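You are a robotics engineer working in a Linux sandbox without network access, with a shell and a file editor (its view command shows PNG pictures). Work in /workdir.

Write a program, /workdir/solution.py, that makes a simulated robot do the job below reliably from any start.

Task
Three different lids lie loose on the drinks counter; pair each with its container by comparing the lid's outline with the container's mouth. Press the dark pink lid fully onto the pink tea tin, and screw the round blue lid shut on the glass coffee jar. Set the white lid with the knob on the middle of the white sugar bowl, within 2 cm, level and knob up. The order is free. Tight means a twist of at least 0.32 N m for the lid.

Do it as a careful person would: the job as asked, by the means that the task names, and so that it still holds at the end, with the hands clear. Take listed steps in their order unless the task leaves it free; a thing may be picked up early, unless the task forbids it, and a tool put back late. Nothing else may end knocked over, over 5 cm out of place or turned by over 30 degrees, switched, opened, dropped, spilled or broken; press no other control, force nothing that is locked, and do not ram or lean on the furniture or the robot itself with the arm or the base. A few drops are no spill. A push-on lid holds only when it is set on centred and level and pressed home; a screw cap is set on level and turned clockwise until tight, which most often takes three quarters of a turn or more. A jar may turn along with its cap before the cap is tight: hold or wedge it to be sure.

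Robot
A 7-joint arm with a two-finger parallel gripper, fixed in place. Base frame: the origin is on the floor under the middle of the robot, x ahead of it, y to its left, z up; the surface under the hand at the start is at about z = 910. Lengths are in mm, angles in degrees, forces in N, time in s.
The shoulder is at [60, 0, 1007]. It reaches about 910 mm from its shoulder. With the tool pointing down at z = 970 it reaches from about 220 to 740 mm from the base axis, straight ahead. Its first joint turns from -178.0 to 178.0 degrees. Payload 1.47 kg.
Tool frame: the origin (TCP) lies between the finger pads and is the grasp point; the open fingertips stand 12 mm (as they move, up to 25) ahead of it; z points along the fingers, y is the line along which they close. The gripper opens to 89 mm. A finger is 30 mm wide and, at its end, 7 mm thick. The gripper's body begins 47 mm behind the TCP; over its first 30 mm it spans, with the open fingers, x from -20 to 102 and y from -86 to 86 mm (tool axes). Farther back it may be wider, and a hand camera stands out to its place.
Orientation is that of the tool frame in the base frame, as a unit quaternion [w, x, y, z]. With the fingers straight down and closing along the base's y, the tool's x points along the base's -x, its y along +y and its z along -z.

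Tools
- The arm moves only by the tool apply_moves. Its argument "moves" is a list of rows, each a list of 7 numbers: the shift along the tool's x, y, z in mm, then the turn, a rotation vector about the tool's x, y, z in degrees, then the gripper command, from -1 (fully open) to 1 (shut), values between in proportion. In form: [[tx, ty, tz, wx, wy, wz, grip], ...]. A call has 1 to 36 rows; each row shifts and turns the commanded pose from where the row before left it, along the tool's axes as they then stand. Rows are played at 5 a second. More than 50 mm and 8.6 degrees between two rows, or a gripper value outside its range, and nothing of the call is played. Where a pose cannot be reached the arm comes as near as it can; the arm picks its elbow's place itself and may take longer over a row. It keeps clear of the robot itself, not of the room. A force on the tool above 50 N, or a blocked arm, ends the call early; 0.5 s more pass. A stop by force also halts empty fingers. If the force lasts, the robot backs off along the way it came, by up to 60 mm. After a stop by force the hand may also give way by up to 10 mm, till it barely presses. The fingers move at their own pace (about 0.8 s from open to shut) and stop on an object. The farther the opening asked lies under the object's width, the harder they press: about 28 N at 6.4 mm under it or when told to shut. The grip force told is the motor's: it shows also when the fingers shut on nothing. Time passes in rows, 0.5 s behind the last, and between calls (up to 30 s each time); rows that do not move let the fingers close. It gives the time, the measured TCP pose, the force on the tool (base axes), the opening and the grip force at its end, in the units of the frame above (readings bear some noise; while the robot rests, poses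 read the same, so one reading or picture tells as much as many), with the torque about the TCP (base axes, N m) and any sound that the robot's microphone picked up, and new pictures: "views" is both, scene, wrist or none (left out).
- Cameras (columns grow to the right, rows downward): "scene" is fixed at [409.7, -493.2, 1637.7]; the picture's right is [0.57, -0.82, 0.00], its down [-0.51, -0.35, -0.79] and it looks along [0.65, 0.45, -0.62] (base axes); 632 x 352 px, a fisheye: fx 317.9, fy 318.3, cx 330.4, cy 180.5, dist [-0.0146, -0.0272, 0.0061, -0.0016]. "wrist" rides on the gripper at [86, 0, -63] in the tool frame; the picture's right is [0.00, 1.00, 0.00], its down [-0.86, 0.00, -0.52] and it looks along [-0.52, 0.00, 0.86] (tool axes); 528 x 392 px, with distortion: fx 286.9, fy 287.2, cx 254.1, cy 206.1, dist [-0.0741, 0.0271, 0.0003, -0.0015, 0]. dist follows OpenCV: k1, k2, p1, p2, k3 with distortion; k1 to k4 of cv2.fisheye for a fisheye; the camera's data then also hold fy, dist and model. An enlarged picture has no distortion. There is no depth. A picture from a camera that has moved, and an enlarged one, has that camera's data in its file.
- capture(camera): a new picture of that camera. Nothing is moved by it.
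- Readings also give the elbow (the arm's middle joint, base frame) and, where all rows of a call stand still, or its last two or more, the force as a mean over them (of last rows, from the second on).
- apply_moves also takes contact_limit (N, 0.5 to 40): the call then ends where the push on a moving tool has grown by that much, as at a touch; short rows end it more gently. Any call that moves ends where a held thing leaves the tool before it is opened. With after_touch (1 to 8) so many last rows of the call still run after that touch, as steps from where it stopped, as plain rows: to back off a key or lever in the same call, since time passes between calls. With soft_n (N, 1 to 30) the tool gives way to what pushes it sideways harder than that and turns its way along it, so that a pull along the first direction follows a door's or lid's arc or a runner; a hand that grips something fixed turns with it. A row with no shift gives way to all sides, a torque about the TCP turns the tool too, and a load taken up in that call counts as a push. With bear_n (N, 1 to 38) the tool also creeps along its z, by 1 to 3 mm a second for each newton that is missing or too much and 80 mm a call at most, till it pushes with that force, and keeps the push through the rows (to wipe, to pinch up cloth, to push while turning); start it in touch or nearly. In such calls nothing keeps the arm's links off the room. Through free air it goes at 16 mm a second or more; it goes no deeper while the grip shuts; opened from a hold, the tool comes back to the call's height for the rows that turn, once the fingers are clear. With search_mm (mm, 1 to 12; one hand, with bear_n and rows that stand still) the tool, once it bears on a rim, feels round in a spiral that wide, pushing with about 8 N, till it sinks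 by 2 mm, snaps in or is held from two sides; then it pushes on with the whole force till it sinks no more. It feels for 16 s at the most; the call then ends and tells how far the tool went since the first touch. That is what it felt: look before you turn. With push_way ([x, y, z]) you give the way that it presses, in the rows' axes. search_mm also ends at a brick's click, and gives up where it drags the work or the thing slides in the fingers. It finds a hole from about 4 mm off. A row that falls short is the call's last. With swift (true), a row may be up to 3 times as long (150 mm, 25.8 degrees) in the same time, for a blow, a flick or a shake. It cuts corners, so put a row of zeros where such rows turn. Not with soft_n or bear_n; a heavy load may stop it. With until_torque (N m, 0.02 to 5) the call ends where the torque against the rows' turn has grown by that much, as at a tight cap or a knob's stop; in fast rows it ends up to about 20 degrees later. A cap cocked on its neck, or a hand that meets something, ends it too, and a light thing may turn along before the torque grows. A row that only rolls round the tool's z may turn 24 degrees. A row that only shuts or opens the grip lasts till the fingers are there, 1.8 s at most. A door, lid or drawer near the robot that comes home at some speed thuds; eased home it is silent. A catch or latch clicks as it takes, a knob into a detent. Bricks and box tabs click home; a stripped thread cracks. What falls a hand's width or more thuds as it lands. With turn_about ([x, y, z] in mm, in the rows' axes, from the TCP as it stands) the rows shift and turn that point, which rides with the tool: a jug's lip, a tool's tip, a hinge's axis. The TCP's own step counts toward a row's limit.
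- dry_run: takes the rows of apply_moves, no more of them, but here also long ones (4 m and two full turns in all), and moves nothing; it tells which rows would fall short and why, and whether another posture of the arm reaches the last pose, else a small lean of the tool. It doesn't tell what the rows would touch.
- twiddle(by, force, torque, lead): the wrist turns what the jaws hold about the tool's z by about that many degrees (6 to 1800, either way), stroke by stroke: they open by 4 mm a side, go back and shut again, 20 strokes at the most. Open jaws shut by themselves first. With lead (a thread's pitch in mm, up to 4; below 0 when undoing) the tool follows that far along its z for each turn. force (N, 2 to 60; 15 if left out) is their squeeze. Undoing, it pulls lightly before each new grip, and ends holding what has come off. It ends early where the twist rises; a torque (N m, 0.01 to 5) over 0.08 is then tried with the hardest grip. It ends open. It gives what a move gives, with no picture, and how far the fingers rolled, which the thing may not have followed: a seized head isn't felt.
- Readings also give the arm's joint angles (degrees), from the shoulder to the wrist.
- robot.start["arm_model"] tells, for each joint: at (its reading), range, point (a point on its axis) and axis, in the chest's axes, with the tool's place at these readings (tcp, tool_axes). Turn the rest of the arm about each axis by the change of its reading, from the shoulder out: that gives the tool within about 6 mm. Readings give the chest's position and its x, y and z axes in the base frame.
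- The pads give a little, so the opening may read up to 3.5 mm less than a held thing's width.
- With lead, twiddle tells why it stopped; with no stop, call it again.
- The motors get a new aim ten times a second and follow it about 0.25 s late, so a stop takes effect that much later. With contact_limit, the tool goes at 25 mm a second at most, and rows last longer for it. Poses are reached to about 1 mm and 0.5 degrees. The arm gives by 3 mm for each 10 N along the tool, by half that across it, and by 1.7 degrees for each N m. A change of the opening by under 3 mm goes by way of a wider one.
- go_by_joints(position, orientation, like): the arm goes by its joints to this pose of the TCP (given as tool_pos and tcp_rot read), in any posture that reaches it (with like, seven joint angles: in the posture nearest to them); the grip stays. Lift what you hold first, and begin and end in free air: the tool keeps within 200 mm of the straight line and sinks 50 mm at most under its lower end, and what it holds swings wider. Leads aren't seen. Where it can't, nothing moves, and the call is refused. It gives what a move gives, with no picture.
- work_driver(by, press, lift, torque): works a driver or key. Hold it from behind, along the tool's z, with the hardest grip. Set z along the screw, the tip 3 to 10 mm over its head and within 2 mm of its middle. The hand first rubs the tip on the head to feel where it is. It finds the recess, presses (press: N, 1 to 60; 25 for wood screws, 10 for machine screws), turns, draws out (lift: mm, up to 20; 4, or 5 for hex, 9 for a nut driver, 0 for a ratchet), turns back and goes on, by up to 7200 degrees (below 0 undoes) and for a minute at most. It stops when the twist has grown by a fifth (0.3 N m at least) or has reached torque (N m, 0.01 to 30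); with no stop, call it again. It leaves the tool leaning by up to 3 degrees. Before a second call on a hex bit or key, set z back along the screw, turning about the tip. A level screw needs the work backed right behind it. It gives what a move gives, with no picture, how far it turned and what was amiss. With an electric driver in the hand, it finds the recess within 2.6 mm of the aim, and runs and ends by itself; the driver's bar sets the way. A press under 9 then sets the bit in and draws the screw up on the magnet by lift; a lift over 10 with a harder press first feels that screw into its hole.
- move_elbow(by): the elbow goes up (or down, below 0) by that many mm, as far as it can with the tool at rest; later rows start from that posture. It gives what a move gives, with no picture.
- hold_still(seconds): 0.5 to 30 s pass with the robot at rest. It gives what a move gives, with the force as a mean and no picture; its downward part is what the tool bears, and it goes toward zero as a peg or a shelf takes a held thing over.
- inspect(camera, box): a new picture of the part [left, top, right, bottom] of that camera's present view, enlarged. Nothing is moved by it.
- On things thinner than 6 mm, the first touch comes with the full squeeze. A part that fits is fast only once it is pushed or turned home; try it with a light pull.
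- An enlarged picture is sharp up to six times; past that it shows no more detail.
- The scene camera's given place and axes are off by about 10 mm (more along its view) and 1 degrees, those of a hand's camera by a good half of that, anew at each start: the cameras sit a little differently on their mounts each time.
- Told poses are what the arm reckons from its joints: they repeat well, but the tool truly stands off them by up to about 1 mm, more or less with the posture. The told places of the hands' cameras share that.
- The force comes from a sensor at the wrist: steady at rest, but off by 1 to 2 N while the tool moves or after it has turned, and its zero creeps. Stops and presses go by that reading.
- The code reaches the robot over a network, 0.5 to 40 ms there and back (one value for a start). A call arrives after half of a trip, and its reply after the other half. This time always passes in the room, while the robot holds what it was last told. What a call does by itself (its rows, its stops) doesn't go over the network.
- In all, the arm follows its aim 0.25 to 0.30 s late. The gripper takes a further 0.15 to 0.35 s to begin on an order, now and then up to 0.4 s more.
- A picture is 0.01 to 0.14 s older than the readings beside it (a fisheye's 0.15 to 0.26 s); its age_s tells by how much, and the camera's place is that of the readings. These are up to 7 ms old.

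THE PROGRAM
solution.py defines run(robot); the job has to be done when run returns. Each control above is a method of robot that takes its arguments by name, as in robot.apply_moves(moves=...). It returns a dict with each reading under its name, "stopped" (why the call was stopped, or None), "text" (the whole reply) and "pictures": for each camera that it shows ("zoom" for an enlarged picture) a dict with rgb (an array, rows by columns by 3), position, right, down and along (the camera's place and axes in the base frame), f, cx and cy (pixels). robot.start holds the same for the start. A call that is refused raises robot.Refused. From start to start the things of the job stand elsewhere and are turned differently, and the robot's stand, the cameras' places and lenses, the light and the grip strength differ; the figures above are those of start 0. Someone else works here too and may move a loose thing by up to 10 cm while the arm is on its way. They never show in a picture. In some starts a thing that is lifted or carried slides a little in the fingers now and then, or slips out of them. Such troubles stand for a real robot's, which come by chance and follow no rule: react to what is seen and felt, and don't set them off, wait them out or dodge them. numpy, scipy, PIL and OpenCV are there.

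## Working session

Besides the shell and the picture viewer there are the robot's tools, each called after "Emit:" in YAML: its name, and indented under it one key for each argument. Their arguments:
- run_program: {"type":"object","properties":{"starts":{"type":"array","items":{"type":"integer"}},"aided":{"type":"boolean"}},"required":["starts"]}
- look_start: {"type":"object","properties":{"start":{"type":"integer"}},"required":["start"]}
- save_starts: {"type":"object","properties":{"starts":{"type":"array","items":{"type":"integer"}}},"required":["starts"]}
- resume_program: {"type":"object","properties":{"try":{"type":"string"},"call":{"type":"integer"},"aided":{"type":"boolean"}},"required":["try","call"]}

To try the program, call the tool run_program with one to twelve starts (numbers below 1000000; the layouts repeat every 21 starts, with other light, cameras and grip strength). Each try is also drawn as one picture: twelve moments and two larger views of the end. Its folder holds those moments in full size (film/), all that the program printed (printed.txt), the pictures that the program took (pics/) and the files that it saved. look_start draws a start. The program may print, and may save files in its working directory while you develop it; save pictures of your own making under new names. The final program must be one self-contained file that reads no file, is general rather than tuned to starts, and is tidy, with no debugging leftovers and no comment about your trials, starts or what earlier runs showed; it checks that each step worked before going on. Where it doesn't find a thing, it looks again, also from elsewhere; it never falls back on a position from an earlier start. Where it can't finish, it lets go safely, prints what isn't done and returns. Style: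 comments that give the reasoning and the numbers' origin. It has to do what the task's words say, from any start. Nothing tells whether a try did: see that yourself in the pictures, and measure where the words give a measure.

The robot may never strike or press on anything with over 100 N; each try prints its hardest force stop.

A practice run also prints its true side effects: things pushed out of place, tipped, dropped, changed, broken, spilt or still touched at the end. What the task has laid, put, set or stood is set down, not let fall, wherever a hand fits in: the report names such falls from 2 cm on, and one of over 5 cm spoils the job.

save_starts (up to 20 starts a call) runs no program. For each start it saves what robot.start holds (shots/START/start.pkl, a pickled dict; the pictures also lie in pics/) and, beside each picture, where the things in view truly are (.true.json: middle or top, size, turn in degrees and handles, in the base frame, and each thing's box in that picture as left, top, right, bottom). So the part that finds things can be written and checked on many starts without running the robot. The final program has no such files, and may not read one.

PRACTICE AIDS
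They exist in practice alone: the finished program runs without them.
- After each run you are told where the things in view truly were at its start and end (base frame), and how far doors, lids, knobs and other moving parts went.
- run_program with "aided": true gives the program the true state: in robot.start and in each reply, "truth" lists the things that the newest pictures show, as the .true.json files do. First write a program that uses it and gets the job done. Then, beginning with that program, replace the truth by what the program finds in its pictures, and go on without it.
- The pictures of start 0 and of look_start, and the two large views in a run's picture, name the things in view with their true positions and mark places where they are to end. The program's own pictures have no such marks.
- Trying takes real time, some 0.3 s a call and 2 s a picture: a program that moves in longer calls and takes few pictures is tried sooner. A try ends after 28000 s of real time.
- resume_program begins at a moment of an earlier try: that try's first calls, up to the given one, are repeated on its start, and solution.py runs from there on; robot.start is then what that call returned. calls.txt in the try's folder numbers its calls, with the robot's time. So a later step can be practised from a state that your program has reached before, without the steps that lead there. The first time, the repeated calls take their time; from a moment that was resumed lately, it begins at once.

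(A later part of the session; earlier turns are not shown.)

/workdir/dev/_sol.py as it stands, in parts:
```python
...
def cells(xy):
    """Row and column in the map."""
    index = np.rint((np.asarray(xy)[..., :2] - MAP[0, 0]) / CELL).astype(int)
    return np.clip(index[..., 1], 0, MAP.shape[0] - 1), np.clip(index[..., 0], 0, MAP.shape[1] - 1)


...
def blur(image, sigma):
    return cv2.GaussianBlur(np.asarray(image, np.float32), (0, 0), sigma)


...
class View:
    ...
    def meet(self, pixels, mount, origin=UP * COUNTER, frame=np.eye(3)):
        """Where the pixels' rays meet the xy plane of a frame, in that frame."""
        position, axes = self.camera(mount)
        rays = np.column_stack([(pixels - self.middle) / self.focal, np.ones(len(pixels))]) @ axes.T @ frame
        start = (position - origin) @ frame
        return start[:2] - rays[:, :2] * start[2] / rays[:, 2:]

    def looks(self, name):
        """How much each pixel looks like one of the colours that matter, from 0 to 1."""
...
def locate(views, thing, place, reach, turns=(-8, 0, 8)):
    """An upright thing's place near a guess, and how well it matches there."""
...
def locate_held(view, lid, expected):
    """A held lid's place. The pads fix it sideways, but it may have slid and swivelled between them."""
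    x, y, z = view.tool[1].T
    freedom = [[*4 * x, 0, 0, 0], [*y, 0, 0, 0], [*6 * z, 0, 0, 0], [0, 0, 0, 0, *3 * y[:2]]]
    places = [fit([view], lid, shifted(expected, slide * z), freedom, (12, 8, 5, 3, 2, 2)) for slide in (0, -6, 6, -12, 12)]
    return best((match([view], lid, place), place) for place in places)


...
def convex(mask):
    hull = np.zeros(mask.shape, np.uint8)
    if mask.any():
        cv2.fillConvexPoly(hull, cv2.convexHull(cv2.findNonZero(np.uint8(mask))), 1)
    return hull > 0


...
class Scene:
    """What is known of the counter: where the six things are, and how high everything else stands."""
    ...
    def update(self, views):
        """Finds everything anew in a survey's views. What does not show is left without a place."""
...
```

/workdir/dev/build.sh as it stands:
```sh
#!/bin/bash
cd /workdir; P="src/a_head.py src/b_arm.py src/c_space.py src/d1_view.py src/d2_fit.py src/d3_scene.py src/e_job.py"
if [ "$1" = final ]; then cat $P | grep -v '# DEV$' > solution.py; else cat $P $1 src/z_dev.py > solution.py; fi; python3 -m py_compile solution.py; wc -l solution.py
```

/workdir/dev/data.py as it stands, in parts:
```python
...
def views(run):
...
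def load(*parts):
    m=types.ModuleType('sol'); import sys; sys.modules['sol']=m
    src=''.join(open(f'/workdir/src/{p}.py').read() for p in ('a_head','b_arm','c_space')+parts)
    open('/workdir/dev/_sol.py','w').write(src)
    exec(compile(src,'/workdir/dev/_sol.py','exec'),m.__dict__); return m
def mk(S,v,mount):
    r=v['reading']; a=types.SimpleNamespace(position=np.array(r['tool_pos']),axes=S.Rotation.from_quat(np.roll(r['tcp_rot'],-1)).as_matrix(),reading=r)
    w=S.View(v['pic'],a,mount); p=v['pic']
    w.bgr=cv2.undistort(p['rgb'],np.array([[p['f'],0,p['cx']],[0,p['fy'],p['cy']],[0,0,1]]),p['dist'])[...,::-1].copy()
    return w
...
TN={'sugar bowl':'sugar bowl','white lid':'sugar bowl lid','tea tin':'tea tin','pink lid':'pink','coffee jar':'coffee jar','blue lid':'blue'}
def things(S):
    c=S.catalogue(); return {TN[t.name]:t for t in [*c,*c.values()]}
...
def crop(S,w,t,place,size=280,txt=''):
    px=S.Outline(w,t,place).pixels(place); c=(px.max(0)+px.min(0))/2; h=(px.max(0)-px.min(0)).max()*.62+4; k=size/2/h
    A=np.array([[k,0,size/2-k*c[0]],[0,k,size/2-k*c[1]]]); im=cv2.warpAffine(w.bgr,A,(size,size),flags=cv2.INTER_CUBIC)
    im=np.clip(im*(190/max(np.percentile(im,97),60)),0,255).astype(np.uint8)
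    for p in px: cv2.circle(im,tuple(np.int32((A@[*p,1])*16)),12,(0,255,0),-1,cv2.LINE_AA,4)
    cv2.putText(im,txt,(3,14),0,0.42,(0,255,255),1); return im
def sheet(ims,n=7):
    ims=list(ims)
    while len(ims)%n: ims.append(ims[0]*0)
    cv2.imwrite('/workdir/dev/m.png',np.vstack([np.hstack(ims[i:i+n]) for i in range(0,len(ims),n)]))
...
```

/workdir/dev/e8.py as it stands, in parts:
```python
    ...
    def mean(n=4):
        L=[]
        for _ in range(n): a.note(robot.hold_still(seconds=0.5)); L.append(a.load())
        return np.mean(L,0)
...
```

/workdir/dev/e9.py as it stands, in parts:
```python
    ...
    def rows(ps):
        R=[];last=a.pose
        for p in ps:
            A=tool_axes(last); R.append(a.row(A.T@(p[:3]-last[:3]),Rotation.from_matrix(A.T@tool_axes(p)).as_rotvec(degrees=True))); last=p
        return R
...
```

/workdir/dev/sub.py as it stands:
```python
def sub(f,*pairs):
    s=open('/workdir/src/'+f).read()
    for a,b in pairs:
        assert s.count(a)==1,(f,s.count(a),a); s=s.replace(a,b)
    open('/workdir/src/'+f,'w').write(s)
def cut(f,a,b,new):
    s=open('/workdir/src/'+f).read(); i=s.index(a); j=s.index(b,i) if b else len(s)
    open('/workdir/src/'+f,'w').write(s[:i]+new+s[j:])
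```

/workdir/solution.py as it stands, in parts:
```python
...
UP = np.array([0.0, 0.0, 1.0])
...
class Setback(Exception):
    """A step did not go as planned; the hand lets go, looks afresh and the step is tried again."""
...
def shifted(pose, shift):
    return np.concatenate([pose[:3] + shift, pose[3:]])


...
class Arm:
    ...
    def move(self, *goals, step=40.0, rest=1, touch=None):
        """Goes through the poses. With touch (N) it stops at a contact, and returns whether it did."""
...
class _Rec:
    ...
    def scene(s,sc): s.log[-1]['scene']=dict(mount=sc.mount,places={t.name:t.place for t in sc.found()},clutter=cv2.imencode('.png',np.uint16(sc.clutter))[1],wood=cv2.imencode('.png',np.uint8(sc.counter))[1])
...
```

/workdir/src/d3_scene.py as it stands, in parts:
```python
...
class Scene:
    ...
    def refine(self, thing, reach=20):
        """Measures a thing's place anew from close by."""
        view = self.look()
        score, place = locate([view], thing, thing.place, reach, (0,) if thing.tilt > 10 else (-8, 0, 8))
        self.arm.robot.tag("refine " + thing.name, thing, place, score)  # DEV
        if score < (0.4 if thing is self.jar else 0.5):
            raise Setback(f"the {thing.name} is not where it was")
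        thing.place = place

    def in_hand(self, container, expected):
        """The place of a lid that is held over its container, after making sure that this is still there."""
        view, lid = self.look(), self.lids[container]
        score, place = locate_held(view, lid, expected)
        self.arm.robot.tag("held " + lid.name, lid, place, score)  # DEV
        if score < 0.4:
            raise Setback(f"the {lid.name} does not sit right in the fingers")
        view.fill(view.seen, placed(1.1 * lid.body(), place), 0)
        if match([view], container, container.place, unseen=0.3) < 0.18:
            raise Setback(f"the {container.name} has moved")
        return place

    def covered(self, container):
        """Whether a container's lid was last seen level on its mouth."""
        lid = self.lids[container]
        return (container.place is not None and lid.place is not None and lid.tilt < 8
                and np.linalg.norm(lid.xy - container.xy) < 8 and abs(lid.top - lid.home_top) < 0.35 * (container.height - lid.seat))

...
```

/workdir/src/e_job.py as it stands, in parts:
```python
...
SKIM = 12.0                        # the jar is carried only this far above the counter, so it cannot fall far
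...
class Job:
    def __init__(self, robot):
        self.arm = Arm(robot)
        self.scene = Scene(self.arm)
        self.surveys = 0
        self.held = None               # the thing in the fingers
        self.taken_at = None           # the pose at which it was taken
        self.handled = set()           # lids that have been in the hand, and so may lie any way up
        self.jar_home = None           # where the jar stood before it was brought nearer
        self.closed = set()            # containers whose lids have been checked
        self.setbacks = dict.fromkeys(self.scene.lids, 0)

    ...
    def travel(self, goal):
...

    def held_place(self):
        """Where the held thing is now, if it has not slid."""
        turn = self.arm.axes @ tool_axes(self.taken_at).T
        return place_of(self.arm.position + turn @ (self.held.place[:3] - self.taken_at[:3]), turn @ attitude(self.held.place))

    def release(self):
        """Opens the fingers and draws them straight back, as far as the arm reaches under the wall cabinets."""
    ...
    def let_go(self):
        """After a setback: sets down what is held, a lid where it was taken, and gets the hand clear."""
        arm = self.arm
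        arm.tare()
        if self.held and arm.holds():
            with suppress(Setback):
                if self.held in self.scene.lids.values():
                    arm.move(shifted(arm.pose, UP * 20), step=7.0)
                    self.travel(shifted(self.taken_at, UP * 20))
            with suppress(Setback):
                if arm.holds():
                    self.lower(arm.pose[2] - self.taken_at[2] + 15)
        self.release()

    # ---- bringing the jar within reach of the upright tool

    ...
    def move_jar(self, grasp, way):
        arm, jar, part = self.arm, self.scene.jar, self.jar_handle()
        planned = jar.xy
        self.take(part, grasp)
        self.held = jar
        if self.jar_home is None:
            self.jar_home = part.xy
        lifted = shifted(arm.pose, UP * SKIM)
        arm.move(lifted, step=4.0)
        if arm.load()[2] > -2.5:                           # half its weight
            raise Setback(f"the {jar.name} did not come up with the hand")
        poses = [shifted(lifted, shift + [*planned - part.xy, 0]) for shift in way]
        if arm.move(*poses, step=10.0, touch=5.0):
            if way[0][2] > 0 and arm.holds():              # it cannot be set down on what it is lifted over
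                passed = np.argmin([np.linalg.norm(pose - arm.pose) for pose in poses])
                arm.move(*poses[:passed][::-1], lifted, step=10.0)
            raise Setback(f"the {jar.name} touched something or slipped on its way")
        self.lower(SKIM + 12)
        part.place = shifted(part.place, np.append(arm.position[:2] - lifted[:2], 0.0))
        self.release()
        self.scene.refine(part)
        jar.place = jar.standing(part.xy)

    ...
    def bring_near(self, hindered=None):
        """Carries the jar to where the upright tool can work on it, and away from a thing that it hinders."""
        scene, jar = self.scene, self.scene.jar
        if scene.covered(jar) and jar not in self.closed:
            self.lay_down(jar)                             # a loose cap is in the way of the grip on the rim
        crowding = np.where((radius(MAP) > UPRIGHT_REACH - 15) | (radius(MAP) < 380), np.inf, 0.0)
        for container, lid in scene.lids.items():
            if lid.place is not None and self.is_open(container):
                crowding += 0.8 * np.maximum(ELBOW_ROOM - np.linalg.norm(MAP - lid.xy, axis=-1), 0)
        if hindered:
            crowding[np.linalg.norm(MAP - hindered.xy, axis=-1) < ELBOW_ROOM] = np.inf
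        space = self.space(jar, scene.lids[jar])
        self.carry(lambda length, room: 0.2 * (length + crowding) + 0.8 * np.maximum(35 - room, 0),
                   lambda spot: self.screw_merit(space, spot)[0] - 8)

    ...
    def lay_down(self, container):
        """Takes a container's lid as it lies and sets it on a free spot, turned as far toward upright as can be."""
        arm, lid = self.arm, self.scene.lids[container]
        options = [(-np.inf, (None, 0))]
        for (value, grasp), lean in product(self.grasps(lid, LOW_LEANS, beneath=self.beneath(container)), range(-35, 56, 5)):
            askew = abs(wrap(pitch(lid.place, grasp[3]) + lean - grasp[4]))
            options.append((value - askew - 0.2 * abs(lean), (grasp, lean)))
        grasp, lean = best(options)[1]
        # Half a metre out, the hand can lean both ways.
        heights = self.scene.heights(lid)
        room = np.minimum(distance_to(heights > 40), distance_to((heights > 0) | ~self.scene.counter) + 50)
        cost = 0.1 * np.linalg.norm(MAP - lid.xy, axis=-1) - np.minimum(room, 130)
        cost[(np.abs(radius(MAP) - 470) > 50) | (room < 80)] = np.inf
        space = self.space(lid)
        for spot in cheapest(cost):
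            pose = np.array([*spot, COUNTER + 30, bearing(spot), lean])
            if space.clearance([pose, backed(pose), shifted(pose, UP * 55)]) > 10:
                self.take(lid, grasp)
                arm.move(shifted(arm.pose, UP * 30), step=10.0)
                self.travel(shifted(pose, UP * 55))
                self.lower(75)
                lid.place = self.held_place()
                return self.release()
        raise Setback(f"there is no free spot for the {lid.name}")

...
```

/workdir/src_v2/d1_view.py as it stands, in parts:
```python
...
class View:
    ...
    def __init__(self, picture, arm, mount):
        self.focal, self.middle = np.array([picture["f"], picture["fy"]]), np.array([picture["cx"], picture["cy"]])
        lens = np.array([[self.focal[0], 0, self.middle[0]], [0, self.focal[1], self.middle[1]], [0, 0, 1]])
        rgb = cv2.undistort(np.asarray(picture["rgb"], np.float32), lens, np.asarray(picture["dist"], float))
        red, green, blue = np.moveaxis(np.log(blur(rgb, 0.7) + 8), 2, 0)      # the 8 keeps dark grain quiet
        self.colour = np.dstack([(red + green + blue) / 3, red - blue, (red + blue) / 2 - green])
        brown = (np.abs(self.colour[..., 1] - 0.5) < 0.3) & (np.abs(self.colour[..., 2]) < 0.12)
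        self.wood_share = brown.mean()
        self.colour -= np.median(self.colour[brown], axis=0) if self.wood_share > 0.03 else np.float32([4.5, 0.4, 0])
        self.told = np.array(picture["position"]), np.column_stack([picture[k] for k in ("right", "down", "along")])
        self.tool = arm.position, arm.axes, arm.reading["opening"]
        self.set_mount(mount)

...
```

View /workdir/dev/m.png

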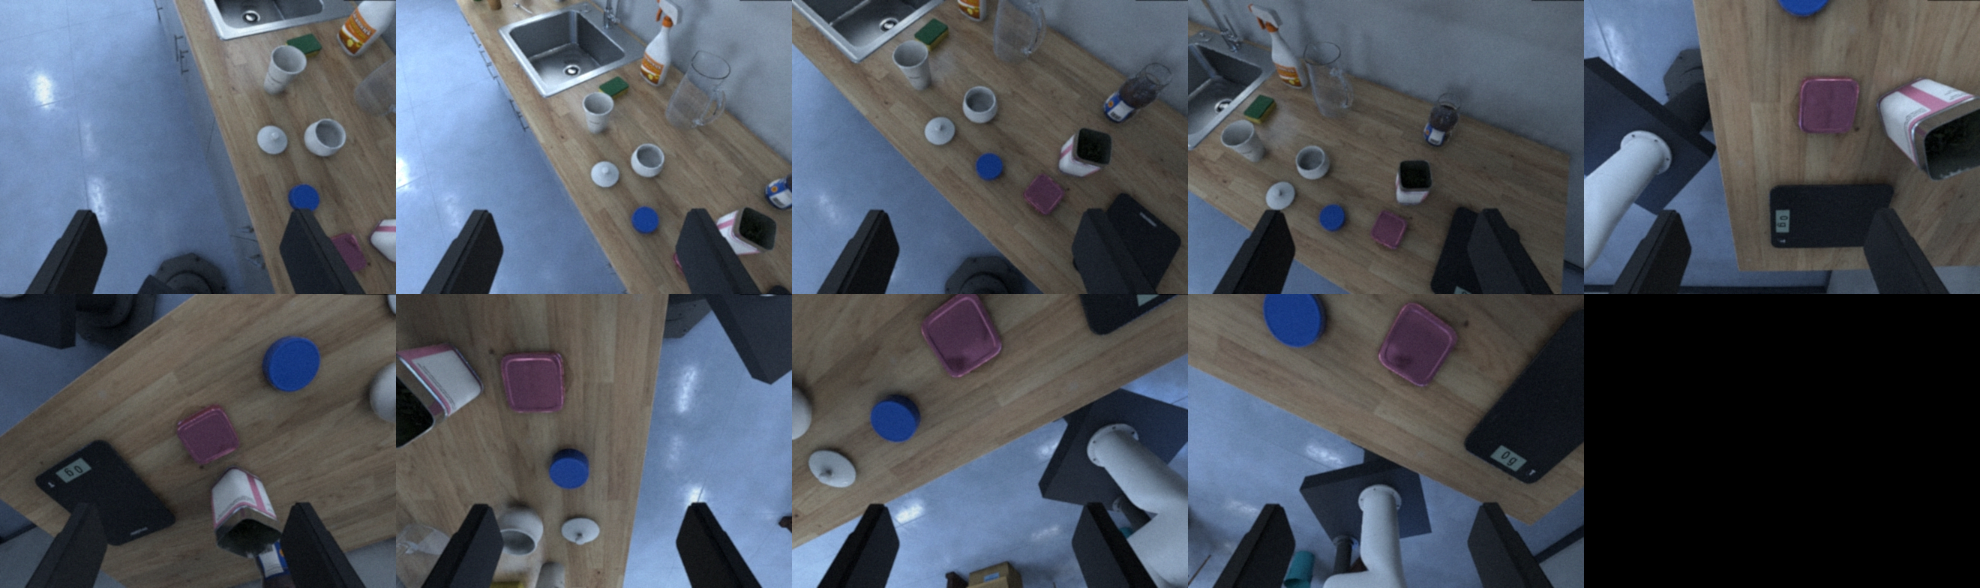

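View /workdir/dev/w0.png

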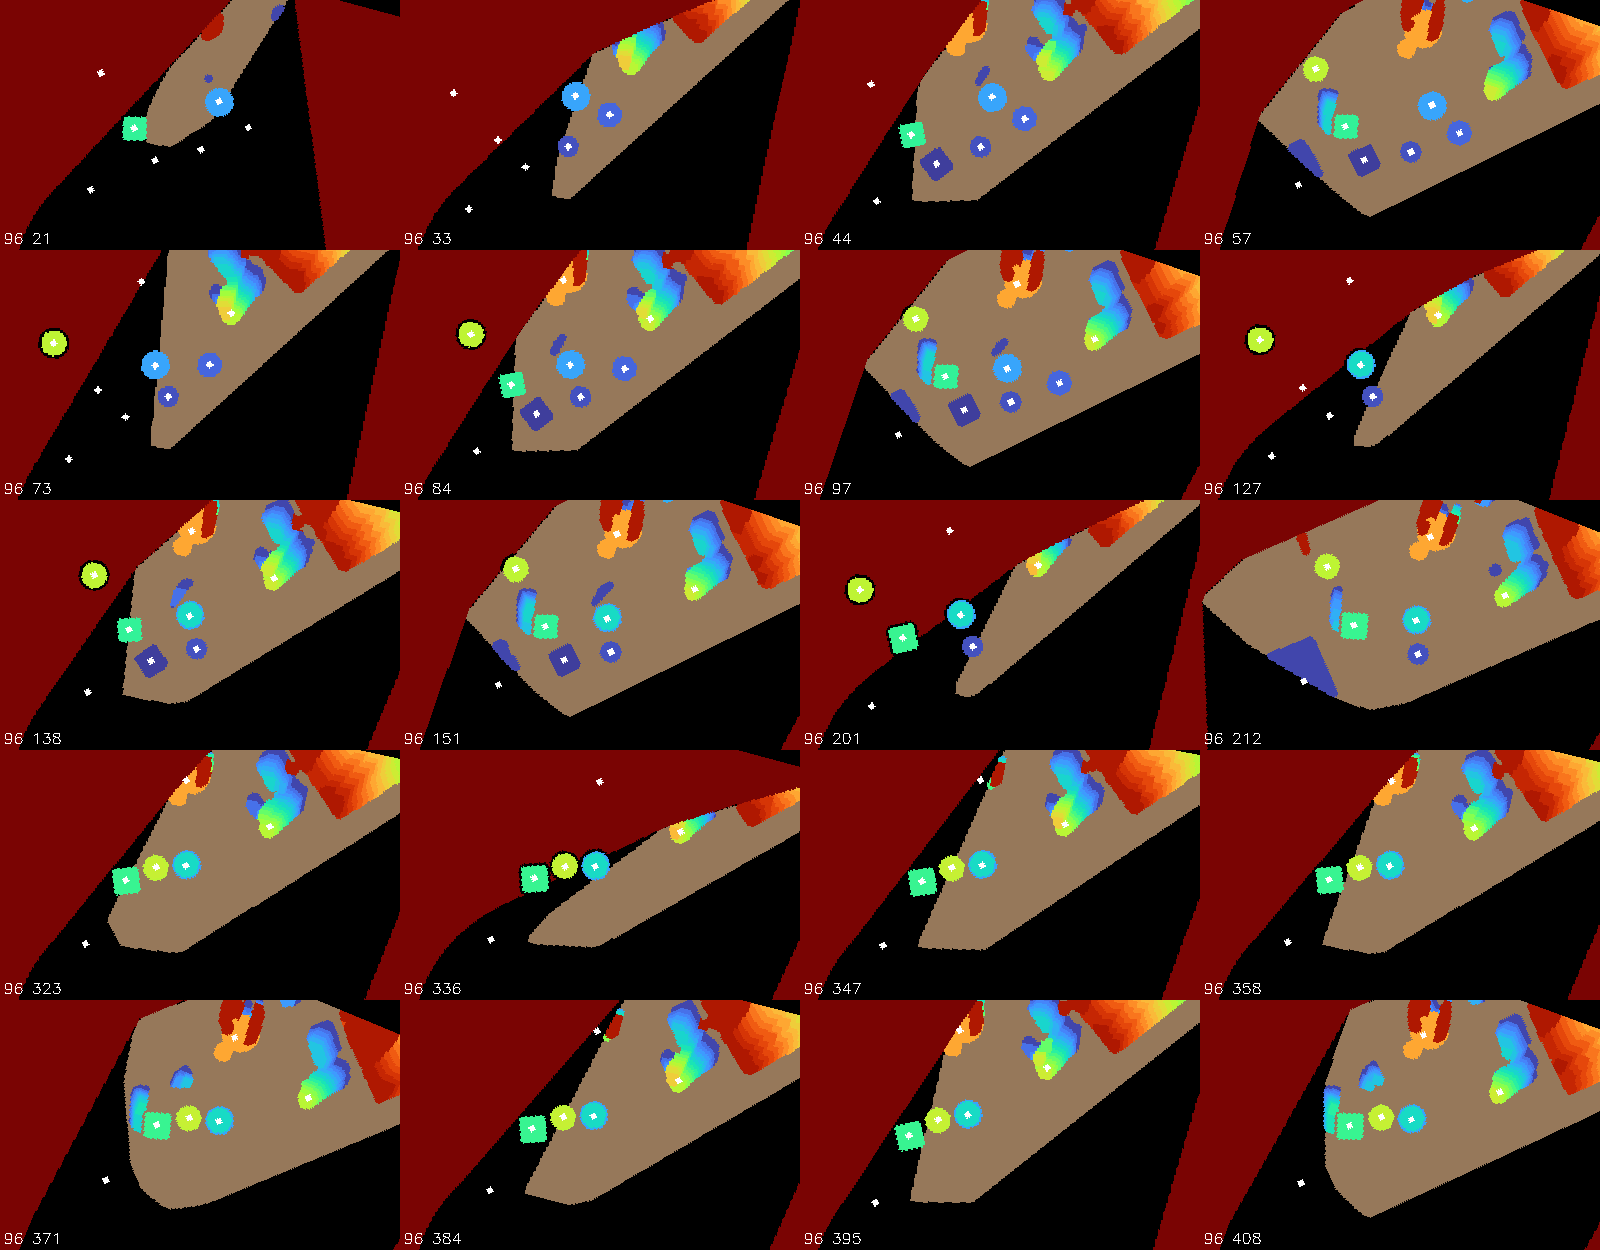

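```bash
cd /workdir/dev; python3 - <<'E'
from data import *
S=load('d1_view','d2_fit','d3_scene')
L=pickle.load(open('../runs/038_start96/log.pkl','rb')); m=[e['scene']['mount'] for e in L if 'scene' in e][0]
V=[v for v in views('038_start96') if 0<v['i']<10 or 22<v['i']<34]; ims=[]
for v in V:
    w=mk(S,v,m); rgb=np.log(S.blur(v['pic']['rgb'],.7)+8); wm=rgb[...,0]-rgb[...,2]; mg=(rgb[...,0]+rgb[...,2])/2-rgb[...,1]; br=(abs(wm-.5)<.3)&(abs(mg)<.12)
    print(v['i'],round(w.wood_share,2),np.percentile(wm[br],[10,50,90]),np.percentile(mg[br],[10,50,90]))
    ims+=[cv2.resize(w.bgr,(330,245)),cv2.resize(cv2.cvtColor(np.uint8(w.looks('wood')*255),8),(330,245))]
sheet(ims,6)
E
```

```text
3 0.03 [0.2  0.21 0.29] [-0.03 -0.01  0.01]
5 0.03 [0.2  0.21 0.33] [-0.03 -0.01  0.01]
7 0.05 [0.2  0.21 0.24] [-0.03 -0.01  0.01]
9 0.03 [0.2  0.21 0.25] [-0.03 -0.01  0.01]
27 0.04 [0.2  0.21 0.24] [-0.03 -0.01  0.01]
29 0.03 [0.2  0.21 0.37] [-0.04 -0.01  0.01]
31 0.02 [0.2  0.21 0.26] [-0.03 -0.01  0.01]
33 0.02 [0.2  0.21 0.23] [-0.02 -0.01  0.01]
```

View /workdir/dev/m.png

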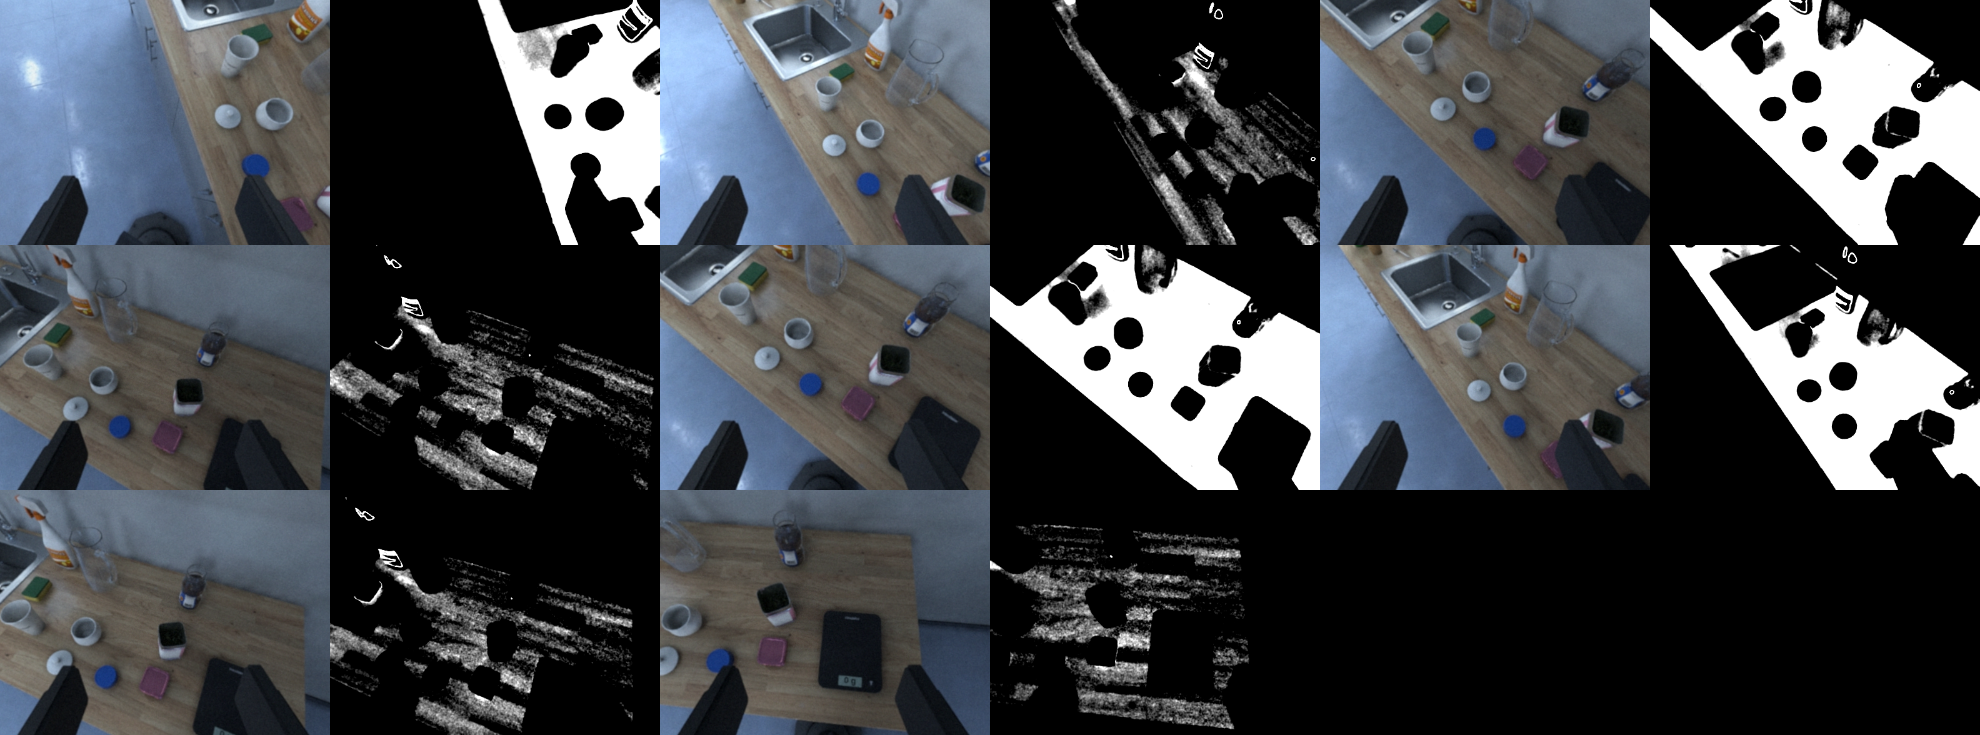

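Emit:
save_starts:
  starts: [2001,2002,2003,2004,2005,2006,2007,2008,2009,2010,2011,2012,2013,2014,2015,2016,2017,2018,2019,2020]

```text
shots/2001: start.pkl, pics/000_scene.true.json, pics/000_wrist.true.json
shots/2002: start.pkl, pics/000_scene.true.json, pics/000_wrist.true.json
shots/2003: start.pkl, pics/000_scene.true.json, pics/000_wrist.true.json
shots/2004: start.pkl, pics/000_scene.true.json, pics/000_wrist.true.json
shots/2005: start.pkl, pics/000_scene.true.json, pics/000_wrist.true.json
shots/2006: start.pkl, pics/000_scene.true.json, pics/000_wrist.true.json
shots/2007: start.pkl, pics/000_scene.true.json, pics/000_wrist.true.json
shots/2008: start.pkl, pics/000_scene.true.json, pics/000_wrist.true.json
shots/2009: start.pkl, pics/000_scene.true.json, pics/000_wrist.true.json
shots/2010: start.pkl, pics/000_scene.true.json, pics/000_wrist.true.json
shots/2011: start.pkl, pics/000_scene.true.json, pics/000_wrist.true.json
shots/2012: start.pkl, pics/000_scene.true.json, pics/000_wrist.true.json
shots/2013: start.pkl, pics/000_scene.true.json, pics/000_wrist.true.json
shots/2014: start.pkl, pics/000_scene.true.json, pics/000_wrist.true.json
shots/2015: start.pkl, pics/000_scene.true.json, pics/000_wrist.true.json
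shots/2016: start.pkl, pics/000_scene.true.json, pics/000_wrist.true.json
shots/2017: start.pkl, pics/000_scene.true.json, pics/000_wrist.true.json
shots/2018: start.pkl, pics/000_scene.true.json, pics/000_wrist.true.json
shots/2019: start.pkl, pics/000_scene.true.json, pics/000_wrist.true.json
shots/2020: start.pkl, pics/000_scene.true.json, pics/000_wrist.true.json
```

```bash
cd /workdir; ls shots | wc -l; du -sh shots runs; df -h . | tail -1; ls shots/2001 shots/2001/pics; head -c 600 shots/2001/pics/*wrist.true.json
```

```text
80
145M	shots
3.2G	runs
/dev/vda        252G  4.8G   77G   6% /
shots/2001:
pics
start.pkl

shots/2001/pics:
000_scene.json
000_scene.png
000_scene.true.json
000_wrist.json
000_wrist.png
000_wrist.true.json
{"time_s": 0.0, "things": [{"name": "tea tin", "centre": [483.0, 431.0, 966.0], "size": [74.0, 74.0, 113.0], "yaw": -4.0, "tilt": 0, "foot_top_z": [910.0, 1023.0], "box": [409, 181, 502, 257]}, {"name": "sugar bowl lid", "centre": [144.0, 506.0, 928.0], "size": [78.0, 78.0, 36.0], "yaw": -28.0, "tilt": 0, "foot_top_z": [910.0, 946.0], "handles": [[144.0, 506.0, 942.0]]}, {"name": "sugar bowl", "centre": [210.0, 397.0, 942.0], "size": [89.0, 89.0, 65.0], "yaw": -13.0, "tilt": 0, "foot_top_z": [910.0, 975.0], "box": [445, 0, 530, 68]}, {"name": "coffee jar", "centre": [523.0, 551.0, 991.0], "siz
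```

```bash
cd /workdir/dev; cat > cast.py <<'E'
from data import *; import sys
S=load('d1_view','d2_fit','d3_scene'); R=pickle.load(open('layouts.pkl','rb')); rows=[]
def col(rgb):
    r,g,b=np.moveaxis(np.log(S.blur(rgb,.7)+8),2,0); return np.dstack([(r+g+b)/3,r-b,(r+b)/2-g])
def stats(pic,reading,n):
    w=mk(S,dict(pic=pic,reading=reading),np.zeros(6)); C=cv2.erode(np.uint8(S.convex(cv2.imdecode(R[n%21]['scene']['wood'],-1)>0)),np.ones((9,9)))>0
    px=np.dstack(np.meshgrid(np.arange(528),np.arange(392))).reshape(-1,2); xy=w.meet(px,np.zeros(6)); m=C[S.cells(xy)].reshape(392,528)&(w.seen>0)
    c=col(w.bgr[...,::-1]); f=(w.seen==0); f[:300]=0; f[-8:]=0; f[:,:8]=0; f[:,-8:]=0; f&=c[...,0]<np.percentile(c[...,0][f],50)
    fr=w.bgr[f].mean(0)[::-1]
    hp=c[...,0]-S.blur(c[...,0],1.5)
    return [m.mean(),*(np.median(c[m],0) if m.sum()>2000 else [np.nan]*3),np.log(fr.mean()+8),np.log(fr[0]/fr[2]),np.log(np.sqrt(fr[0]*fr[2])/fr[1]),100*np.median(np.abs(hp[m])) if m.any() else 0]
if __name__=='__main__':
  for p in sorted(glob.glob('../shots/*'),key=lambda p:int(p.split('/')[-1])):
    n=int(p.split('/')[-1]); d=pickle.load(open(p+'/start.pkl','rb')); rows.append([n,*stats(d['pictures']['wrist'],d,n)])
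  v=views('038_start96')[0]; rows.append([96,*stats(v['pic'],v['reading'],96)])
  a=np.array(rows); print(len(a),np.isnan(a[:,2]).sum()); a=a[a[:,1]>.08]; print(len(a))
  print('n share light warm mag | f_light f_warm f_mag noise')
  for k in (2,3,4,8): o=a[np.argsort(a[:,k])]; print(o[[0,1,2,len(o)//2,-3,-2,-1]],'\n')
  print('warm-finger',np.percentile(a[:,3]-a[:,6],[0,5,50,95,100]))
E
python3 cast.py
```

```text
81 0
81
n share light warm mag | f_light f_warm f_mag noise
[[  33.      0.46    4.18    0.18    0.01    3.23   -0.34    0.06    0.99]
 [  18.      0.29    4.21    0.23   -0.02    3.25   -0.28    0.01    1.3 ]
 [2002.      0.34    4.22    0.22    0.02    3.4    -0.31    0.07    1.45]
 [  59.      0.57    4.53    0.22    0.01    3.57   -0.27    0.05    0.86]
 [  69.      0.43    4.75    0.19   -0.02    3.82   -0.33    0.01    0.74]
 [  40.      0.58    4.79    0.19   -0.01    3.84   -0.29    0.02    0.76]
 [  35.      0.57    4.81    0.11    0.01    3.83   -0.42    0.04    0.87]] 

[[2014.      0.49    4.54    0.09    0.04    3.49   -0.48    0.1     1.01]
 [2001.      0.4     4.38    0.1    -0.01    3.46   -0.49    0.02    0.98]
 [  35.      0.57    4.81    0.11    0.01    3.83   -0.42    0.04    0.87]
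 [  61.      0.6     4.62    0.22    0.03    3.71   -0.2     0.06    0.8 ]
 [   9.      0.56    4.58    0.3    -0.01    3.71   -0.12    0.02    0.71]
 [   4.      0.48    4.49    0.32    0.01    3.53   -0.16    0.04    1.05]
 [  12.      0.41    4.28    0.32    0.03    3.13   -0.13    0.1     1.04]] 

[[2004.      0.43    4.56    0.23   -0.03    3.52   -0.31    0.      0.79]
 [  10.      0.45    4.36    0.18   -0.02    3.36   -0.38   -0.      1.16]
 [  73.      0.35    4.71    0.23   -0.02    3.87   -0.25    0.      0.86]
 [   5.      0.61    4.3     0.22   -0.      3.4    -0.28    0.03    1.14]
 [  11.      0.53    4.62    0.19    0.03    3.51   -0.34    0.08    0.95]
 [  12.      0.41    4.28    0.32    0.03    3.13   -0.13    0.1     1.04]
 [2014.      0.49    4.54    0.09    0.04    3.49   -0.48    0.1     1.01]] 

[[  41.      0.56    4.69    0.21   -0.01    3.7    -0.25    0.02    0.64]
 [   7.      0.58    4.5     0.28    0.      3.56   -0.17    0.04    0.66]
 [   9.      0.56    4.58    0.3    -0.01    3.71   -0.12    0.02    0.71]
 [  33.      0.46    4.18    0.18    0.01    3.23   -0.34    0.06    0.99]
 [2006.      0.48    4.34    0.23    0.01    2.98   -0.46    0.09    1.36]
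 [2007.      0.39    4.29    0.28   -0.      3.15   -0.32    0.05    1.4 ]
 [2002.      0.34    4.22    0.22    0.02    3.4    -0.31    0.07    1.45]] 

warm-finger [0.42 0.44 0.5  0.59 0.69]
```

```bash
cd /workdir/dev; cat > cast2.py <<'E'
from cast import *
rows=[]
for p in sorted(glob.glob('../runs/02[349]*')+glob.glob('../runs/03[58]*')):
    r=p.split('/')[-1]; n=int(r.split('start')[1])
    for v in views(r)[1::3]:
        s=stats(v['pic'],v['reading'],n); c=col(v['pic']['rgb']); plain=np.abs(c[...,2])<.12
        top=np.percentile(c[...,1][plain],95); br=plain&(np.abs(c[...,1]-top)<.2); e=np.median(c[br],0)
        old=(np.abs(c[...,1]-.5)<.3)&plain
        rows.append([n,v['i'],'look_from' in v['stack'],s[0],s[2],top,e[1]-s[2],e[0]-s[1],br.mean(),np.median(c[...,1][old])-s[2]])
a=np.array(rows); print('n i survey share warm top err errlight brshare olderr')
for m in (a[:,2]>0,a[:,2]==0):
    print(np.nanpercentile(a[m],[0,5,50,95,100],axis=0))
o=a[np.argsort(-np.abs(np.nan_to_num(a[:,6])))]; print(o[:8])
E
python3 cast2.py
```

```text
n i survey share warm top err errlight brshare olderr
[[ 74.     3.     1.     0.19   0.1    0.18   0.01  -0.02   0.18   0.01]
 [ 75.     3.     1.     0.22   0.13   0.19   0.01  -0.01   0.21   0.01]
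 [ 87.   104.     1.     0.43   0.2    0.26   0.02   0.02   0.36   0.03]
 [ 98.   340.2    1.     0.58   0.27   0.32   0.04   0.05   0.48   0.09]
 [ 99.   433.     1.     0.59   0.34   0.4    0.12   0.08   0.51   0.12]]
[[  0.     3.     0.     0.09   0.07   0.17  -0.    -0.07   0.11   0.  ]
 [  1.     9.     0.     0.26   0.14   0.22   0.01  -0.01   0.25   0.01]
 [ 15.   104.     0.     0.65   0.22   0.29   0.02   0.02   0.51   0.03]
 [ 93.75 277.     0.     0.84   0.31   0.37   0.05   0.1    0.73   0.08]
 [ 99.   396.     0.     0.85   0.34   0.41   0.13   0.27   0.83   0.15]]
[[ 90.   129.     0.     0.76   0.11   0.29   0.13   0.1    0.4    0.14]
 [ 85.    39.     1.     0.45   0.15   0.31   0.12   0.03   0.33   0.12]
 [ 77.   110.     0.     0.77   0.07   0.23   0.11   0.1    0.44   0.15]
 [ 77.   128.     0.     0.78   0.07   0.23   0.11   0.14   0.44   0.15]
 [ 76.   141.     0.     0.76   0.18   0.33   0.1    0.18   0.44   0.11]
 [  3.    51.     0.     0.41   0.17   0.31   0.1    0.     0.3    0.11]
 [  5.    52.     0.     0.43   0.14   0.28   0.1    0.     0.33   0.11]
 [ 87.    15.     1.     0.45   0.1    0.22   0.09   0.02   0.3    0.12]]
```

```bash
cd /workdir/dev && python3 - <<'E'
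from sub import *
cut('d1_view.py',"        brown = (np.abs(","        self.told =","""        # The wood is the warmest large face in the room: 0.07 to 0.35 with the light, where grey stays below 0.
        warm, plain = self.colour[..., 1], np.abs(self.colour[..., 2]) < 0.12
        brown = plain & (np.abs(warm - max(np.percentile(warm * plain, 95), 0.15)) < 0.18)
        self.colour -= np.median(self.colour[brown], axis=0) if brown.mean() > 0.05 else np.float32([4.5, 0.2, 0])
""")
E
grep -n wood_share ../src/*.py; cat > resurvey.py <<'E'
# replays the surveys of runs with the present code; prints misses and the weakest scores
from data import *; import sys
S=load('d1_view','d2_fit','d3_scene'); N=int(sys.argv[1])
for r in [p.split('/')[-1] for a in sys.argv[2:] for p in sorted(glob.glob('../runs/'+a+'*'))]:
    L=pickle.load(open(f'../runs/{r}/log.pkl','rb')); V=views(r); sc=S.Scene(None); last=0; out=[]; worst=0; k=0
    for i,e in enumerate(L):
        if 'scene' not in e: continue
        vs=[mk(S,v,e['scene']['mount']) for v in V if last<v['i']<=i and 'look_from' in v['stack']]; last=i; k+=1
        if k>N: break
        sc.update(vs); out.append(f'{len(vs)}v/{sc.counter.sum()*25e-4:.0f}')
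        for t in (*sc.lids,*sc.lids.values()):
            k_=e['truth'][TN[t.name]]
            d=99 if t.place is None else np.linalg.norm(t.place[:3]-k_['centre'])
            if d>5: out.append(f'!{i}:{t.name} {d:.0f}')
            else: worst=max(worst,d)
    print(r,f'{worst:.1f}',*out,flush=True)
E
export OMP_NUM_THREADS=1; (timeout 560 python3 resurvey.py 20 038_start96 035 > a.txt 2>&1 & timeout 560 python3 resurvey.py 5 038_start8 038_start9[0-48-9] 030 > b.txt 2>&1; wait); cat a.txt b.txt
```

```text
038_start96 2.3 4v/68 4v/71 4v/72 5v/72 4v/72 4v/72 5v/71 4v/71 4v/71 5v/71 4v/71 4v/71 4v/72 5v/72 4v/71 4v/72 5v/72 5v/72 4v/72 5v/72
035_start74 1.7 8v/86 8v/86 7v/86 8v/86
035_start75 2.8 6v/72 6v/72 5v/72 6v/72 6v/72
035_start76 4.5 7v/84 7v/83 7v/84 7v/83
035_start77 3.0 7v/80 7v/80 7v/80 6v/80 7v/80 7v/80 7v/80 7v/80 7v/80
035_start78 3.8 6v/72 6v/72 5v/72 6v/72
035_start79 4.1 7v/79 7v/78 7v/79 6v/79
035_start80 3.6 7v/83 7v/83 7v/82 6v/65
035_start81 3.1 7v/75 7v/76 6v/75 6v/75
038_start86 3.7 7v/80 7v/80 7v/80 6v/80 7v/81
038_start87 3.2 7v/96 7v/94 6v/68 5v/67 7v/95
038_start88 2.2 5v/65 4v/65 4v/65 4v/65 4v/65
038_start89 2.5 7v/94 7v/93 7v/89 7v/89 7v/93
038_start90 3.2 7v/78 7v/79 7v/78 6v/78 7v/78
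038_start91 2.4 7v/93 7v/93 7v/89 7v/90 7v/93
038_start92 1.7 7v/78 7v/79 7v/78 6v/78 7v/79
038_start93 4.7 7v/85 7v/84 7v/84 6v/84 7v/84
038_start94 2.1 7v/91 7v/91 6v/86 6v/87 7v/91
038_start98 3.4 7v/79 7v/79 7v/78 6v/79 7v/79
038_start99 3.1 6v/72 6v/72 5v/72 6v/72 6v/72
```

```bash
cd /workdir/dev && cat > reref.py <<'E'
from data import *; import sys
S=load('d1_view','d2_fit','d3_scene'); T={t.name:t for t in things(S).values()}; rows=[]
for r in [p.split('/')[-1] for a in sys.argv[1:] for p in sorted(glob.glob('../runs/'+a+'*'))]:
    L=pickle.load(open(f'../runs/{r}/log.pkl','rb')); V={v['i']:v for v in views(r)}
    m=[e['scene']['mount'] for e in L if 'scene' in e][0]
    for i,e in enumerate(L):
        if 'est' in e and e['est'][0] is not None:
            kind,n=e['tags'][0].split(' ',1); p0,s0=e['est']; k=e['truth'].get(TN[n]); d0=np.linalg.norm(p0[:2]-k['centre'][:2])
            if kind=='examine' or d0>20: continue
            w=mk(S,V[i],m); on=p0[2]>980 and 'lid' in n
            s,p=S.locate_held(w,T[n],p0) if kind=='held' else S.locate([w],T[n],p0+[1.5,-1.5,0,0,0,0],3 if on and n[0]=='w' else 20)
            d=np.linalg.norm(p[:2]-k['centre'][:2])
            rows.append((kind+' '+n+' on'*bool(on),d0,d,s0,s,crop(S,w,T[n],p,220,f'{r} {i} d{d:.1f} s{s:.2f}') if d>2.2 or s<.62 else None))
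for k in sorted({x[0] for x in rows}):
    d0,d,s0,s=np.array([x[1:5] for x in rows if x[0]==k]).T; print(f'{k:20} n{len(d)} d {np.percentile(d0,[50,90,100])}->{np.percentile(d,[50,90,100])} s {np.percentile(s0,[0,10,50])}->{np.percentile(s,[0,10,50])}')
bad=sorted([x for x in rows if x[5] is not None],key=lambda x:-x[2]+8*x[4]+(x[0]=='refine coffee jar'))
sheet([x[5] for x in bad[:14]])
E
python3 reref.py 030 035 038
```

```text
held blue lid on     n30 d [0.57 1.23 1.98]->[0.56 1.2  2.01] s [0.6  0.71 0.85]->[0.61 0.71 0.85]
held pink lid on     n29 d [0.82 1.66 2.15]->[0.86 1.64 2.18] s [0.68 0.74 0.86]->[0.68 0.74 0.85]
held white lid on    n30 d [0.75 1.56 2.27]->[0.73 1.53 2.51] s [0.68 0.7  0.78]->[0.68 0.7  0.78]
refine blue lid      n30 d [0.6  1.17 1.57]->[0.59 1.18 1.57] s [0.86 0.87 0.95]->[0.85 0.89 0.95]
refine blue lid on   n173 d [1.3  2.21 3.54]->[1.32 2.26 3.39] s [0.55 0.71 0.87]->[0.56 0.71 0.87]
refine coffee jar    n85 d [0.93 1.5  2.21]->[0.94 1.51 2.22] s [0.49 0.62 0.83]->[0.49 0.62 0.83]
refine pink lid      n35 d [0.97 1.7  2.25]->[0.95 1.71 2.14] s [0.8  0.89 0.97]->[0.79 0.9  0.97]
refine pink lid on   n58 d [0.95 1.55 1.9 ]->[0.92 1.59 2.31] s [0.75 0.83 0.91]->[0.74 0.81 0.91]
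refine sugar bowl    n30 d [0.75 1.58 2.02]->[0.8  1.56 2.02] s [0.76 0.77 0.85]->[0.76 0.77 0.85]
refine tea tin       n29 d [0.52 1.23 1.71]->[0.51 1.24 1.71] s [0.65 0.76 0.84]->[0.66 0.75 0.84]
refine white lid     n30 d [0.67 1.32 1.86]->[0.66 1.32 1.86] s [1. 1. 1.]->[1. 1. 1.]
refine white lid on  n30 d [0.61 1.34 2.36]->[0.6  1.36 2.37] s [0.54 0.62 0.69]->[0.54 0.62 0.69]
```

View /workdir/dev/m.png

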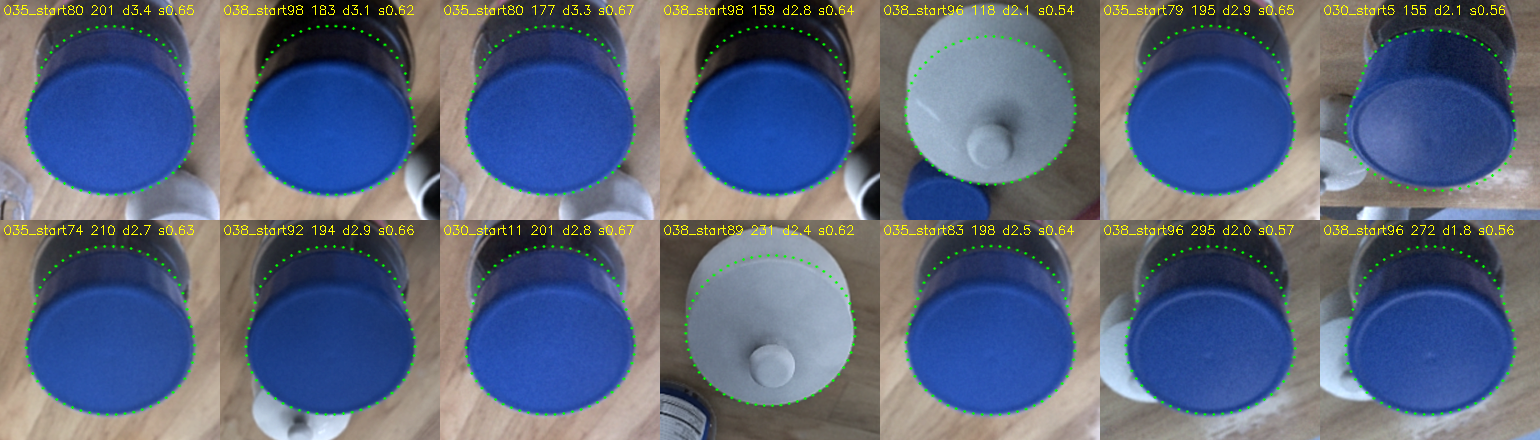

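```bash
cd /workdir/dev && python3 - <<'E'
from data import *
o=[]
for p in sorted(glob.glob('../runs/02[349]*')+glob.glob('../runs/03*')):
    for e in pickle.load(open(p+'/log.pkl','rb')):
        if 'est' in e and e['est'][0] is not None:
            kind,n=e['tags'][0].split(' ',1); q,s=e['est']; d=np.linalg.norm(q[:2]-e['truth'][TN[n]]['centre'][:2])
            if d>6: o.append(f'{kind[0]}:{n[:5]} {d:.0f} {s:.2f}')
print(*o,sep='; ')
from sub import *
sub('d3_scene.py',("if score < (0.4 if thing is self.jar else 0.5):","if score < 0.4:"))
sub('e_job.py',
("""        self.closed = set()  ""","""        self.cap_holds = False         # whether the cap has caught the thread, so that the jar would come up with it
        self.closed = set()  """),
("""    def held_place(self):
""",'''    def lift(self):
        """Lifts what is held just clear, and tells whether it has the jar's weight (5 N; a lid has 1 N at most)."""
        self.arm.move(shifted(self.arm.pose, UP * SKIM), step=4.0)
        return self.arm.load()[2] < -2.5

    def held_place(self):
'''),
("""        lifted = shifted(arm.pose, UP * SKIM)
        arm.move(lifted, step=4.0)
        if arm.load()[2] > -2.5:                           # half its weight
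            raise""","""        if not self.lift():
            self.cap_holds = False
            raise"""),
("""        poses = [shifted(lifted, shift""","""        lifted = arm.pose
        poses = [shifted(lifted, shift"""),
("if scene.covered(jar) and jar not in self.closed:","if scene.covered(jar) and not self.cap_holds:"),
("""            self.release()
            self.scene.refine(lid)
            # A loose cap""","""            self.cap_holds = True
            self.release()
            self.scene.refine(lid)
            # A loose cap"""),
("""                arm.move(shifted(arm.pose, UP * 30), step=10.0)
                self.travel(shifted(pose, UP * 55))""","""                if self.lift():
                    self.held, self.cap_holds = container, self.cap_holds or container is self.scene.jar
                    raise Setback(f"the {lid.name} does not come off")
                arm.move(shifted(arm.pose, UP * 20), step=10.0)
                self.travel(shifted(pose, UP * 55))"""),
)
E
cd ..; dev/build.sh final; awk 'length>120' solution.py | wc -l; dev/build.sh
```

```text
r:sugar 29 0.11; r:sugar 73 0.05; r:white 80 0.03; r:sugar 60 0.05; r:sugar 95 0.04; r:white 115 0.09; r:sugar 73 0.07; r:white 14 0.46; r:white 36 0.03; r:white 51 0.03; r:pink  7 0.72; r:pink  6 0.70; r:sugar 74 0.11; r:sugar 30 0.07; r:sugar 74 0.06; r:sugar 73 0.10; r:sugar 33 0.07; r:sugar 103 0.07; r:sugar 53 0.08; r:sugar 71 0.06
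1558 solution.py
21
1595 solution.py
```

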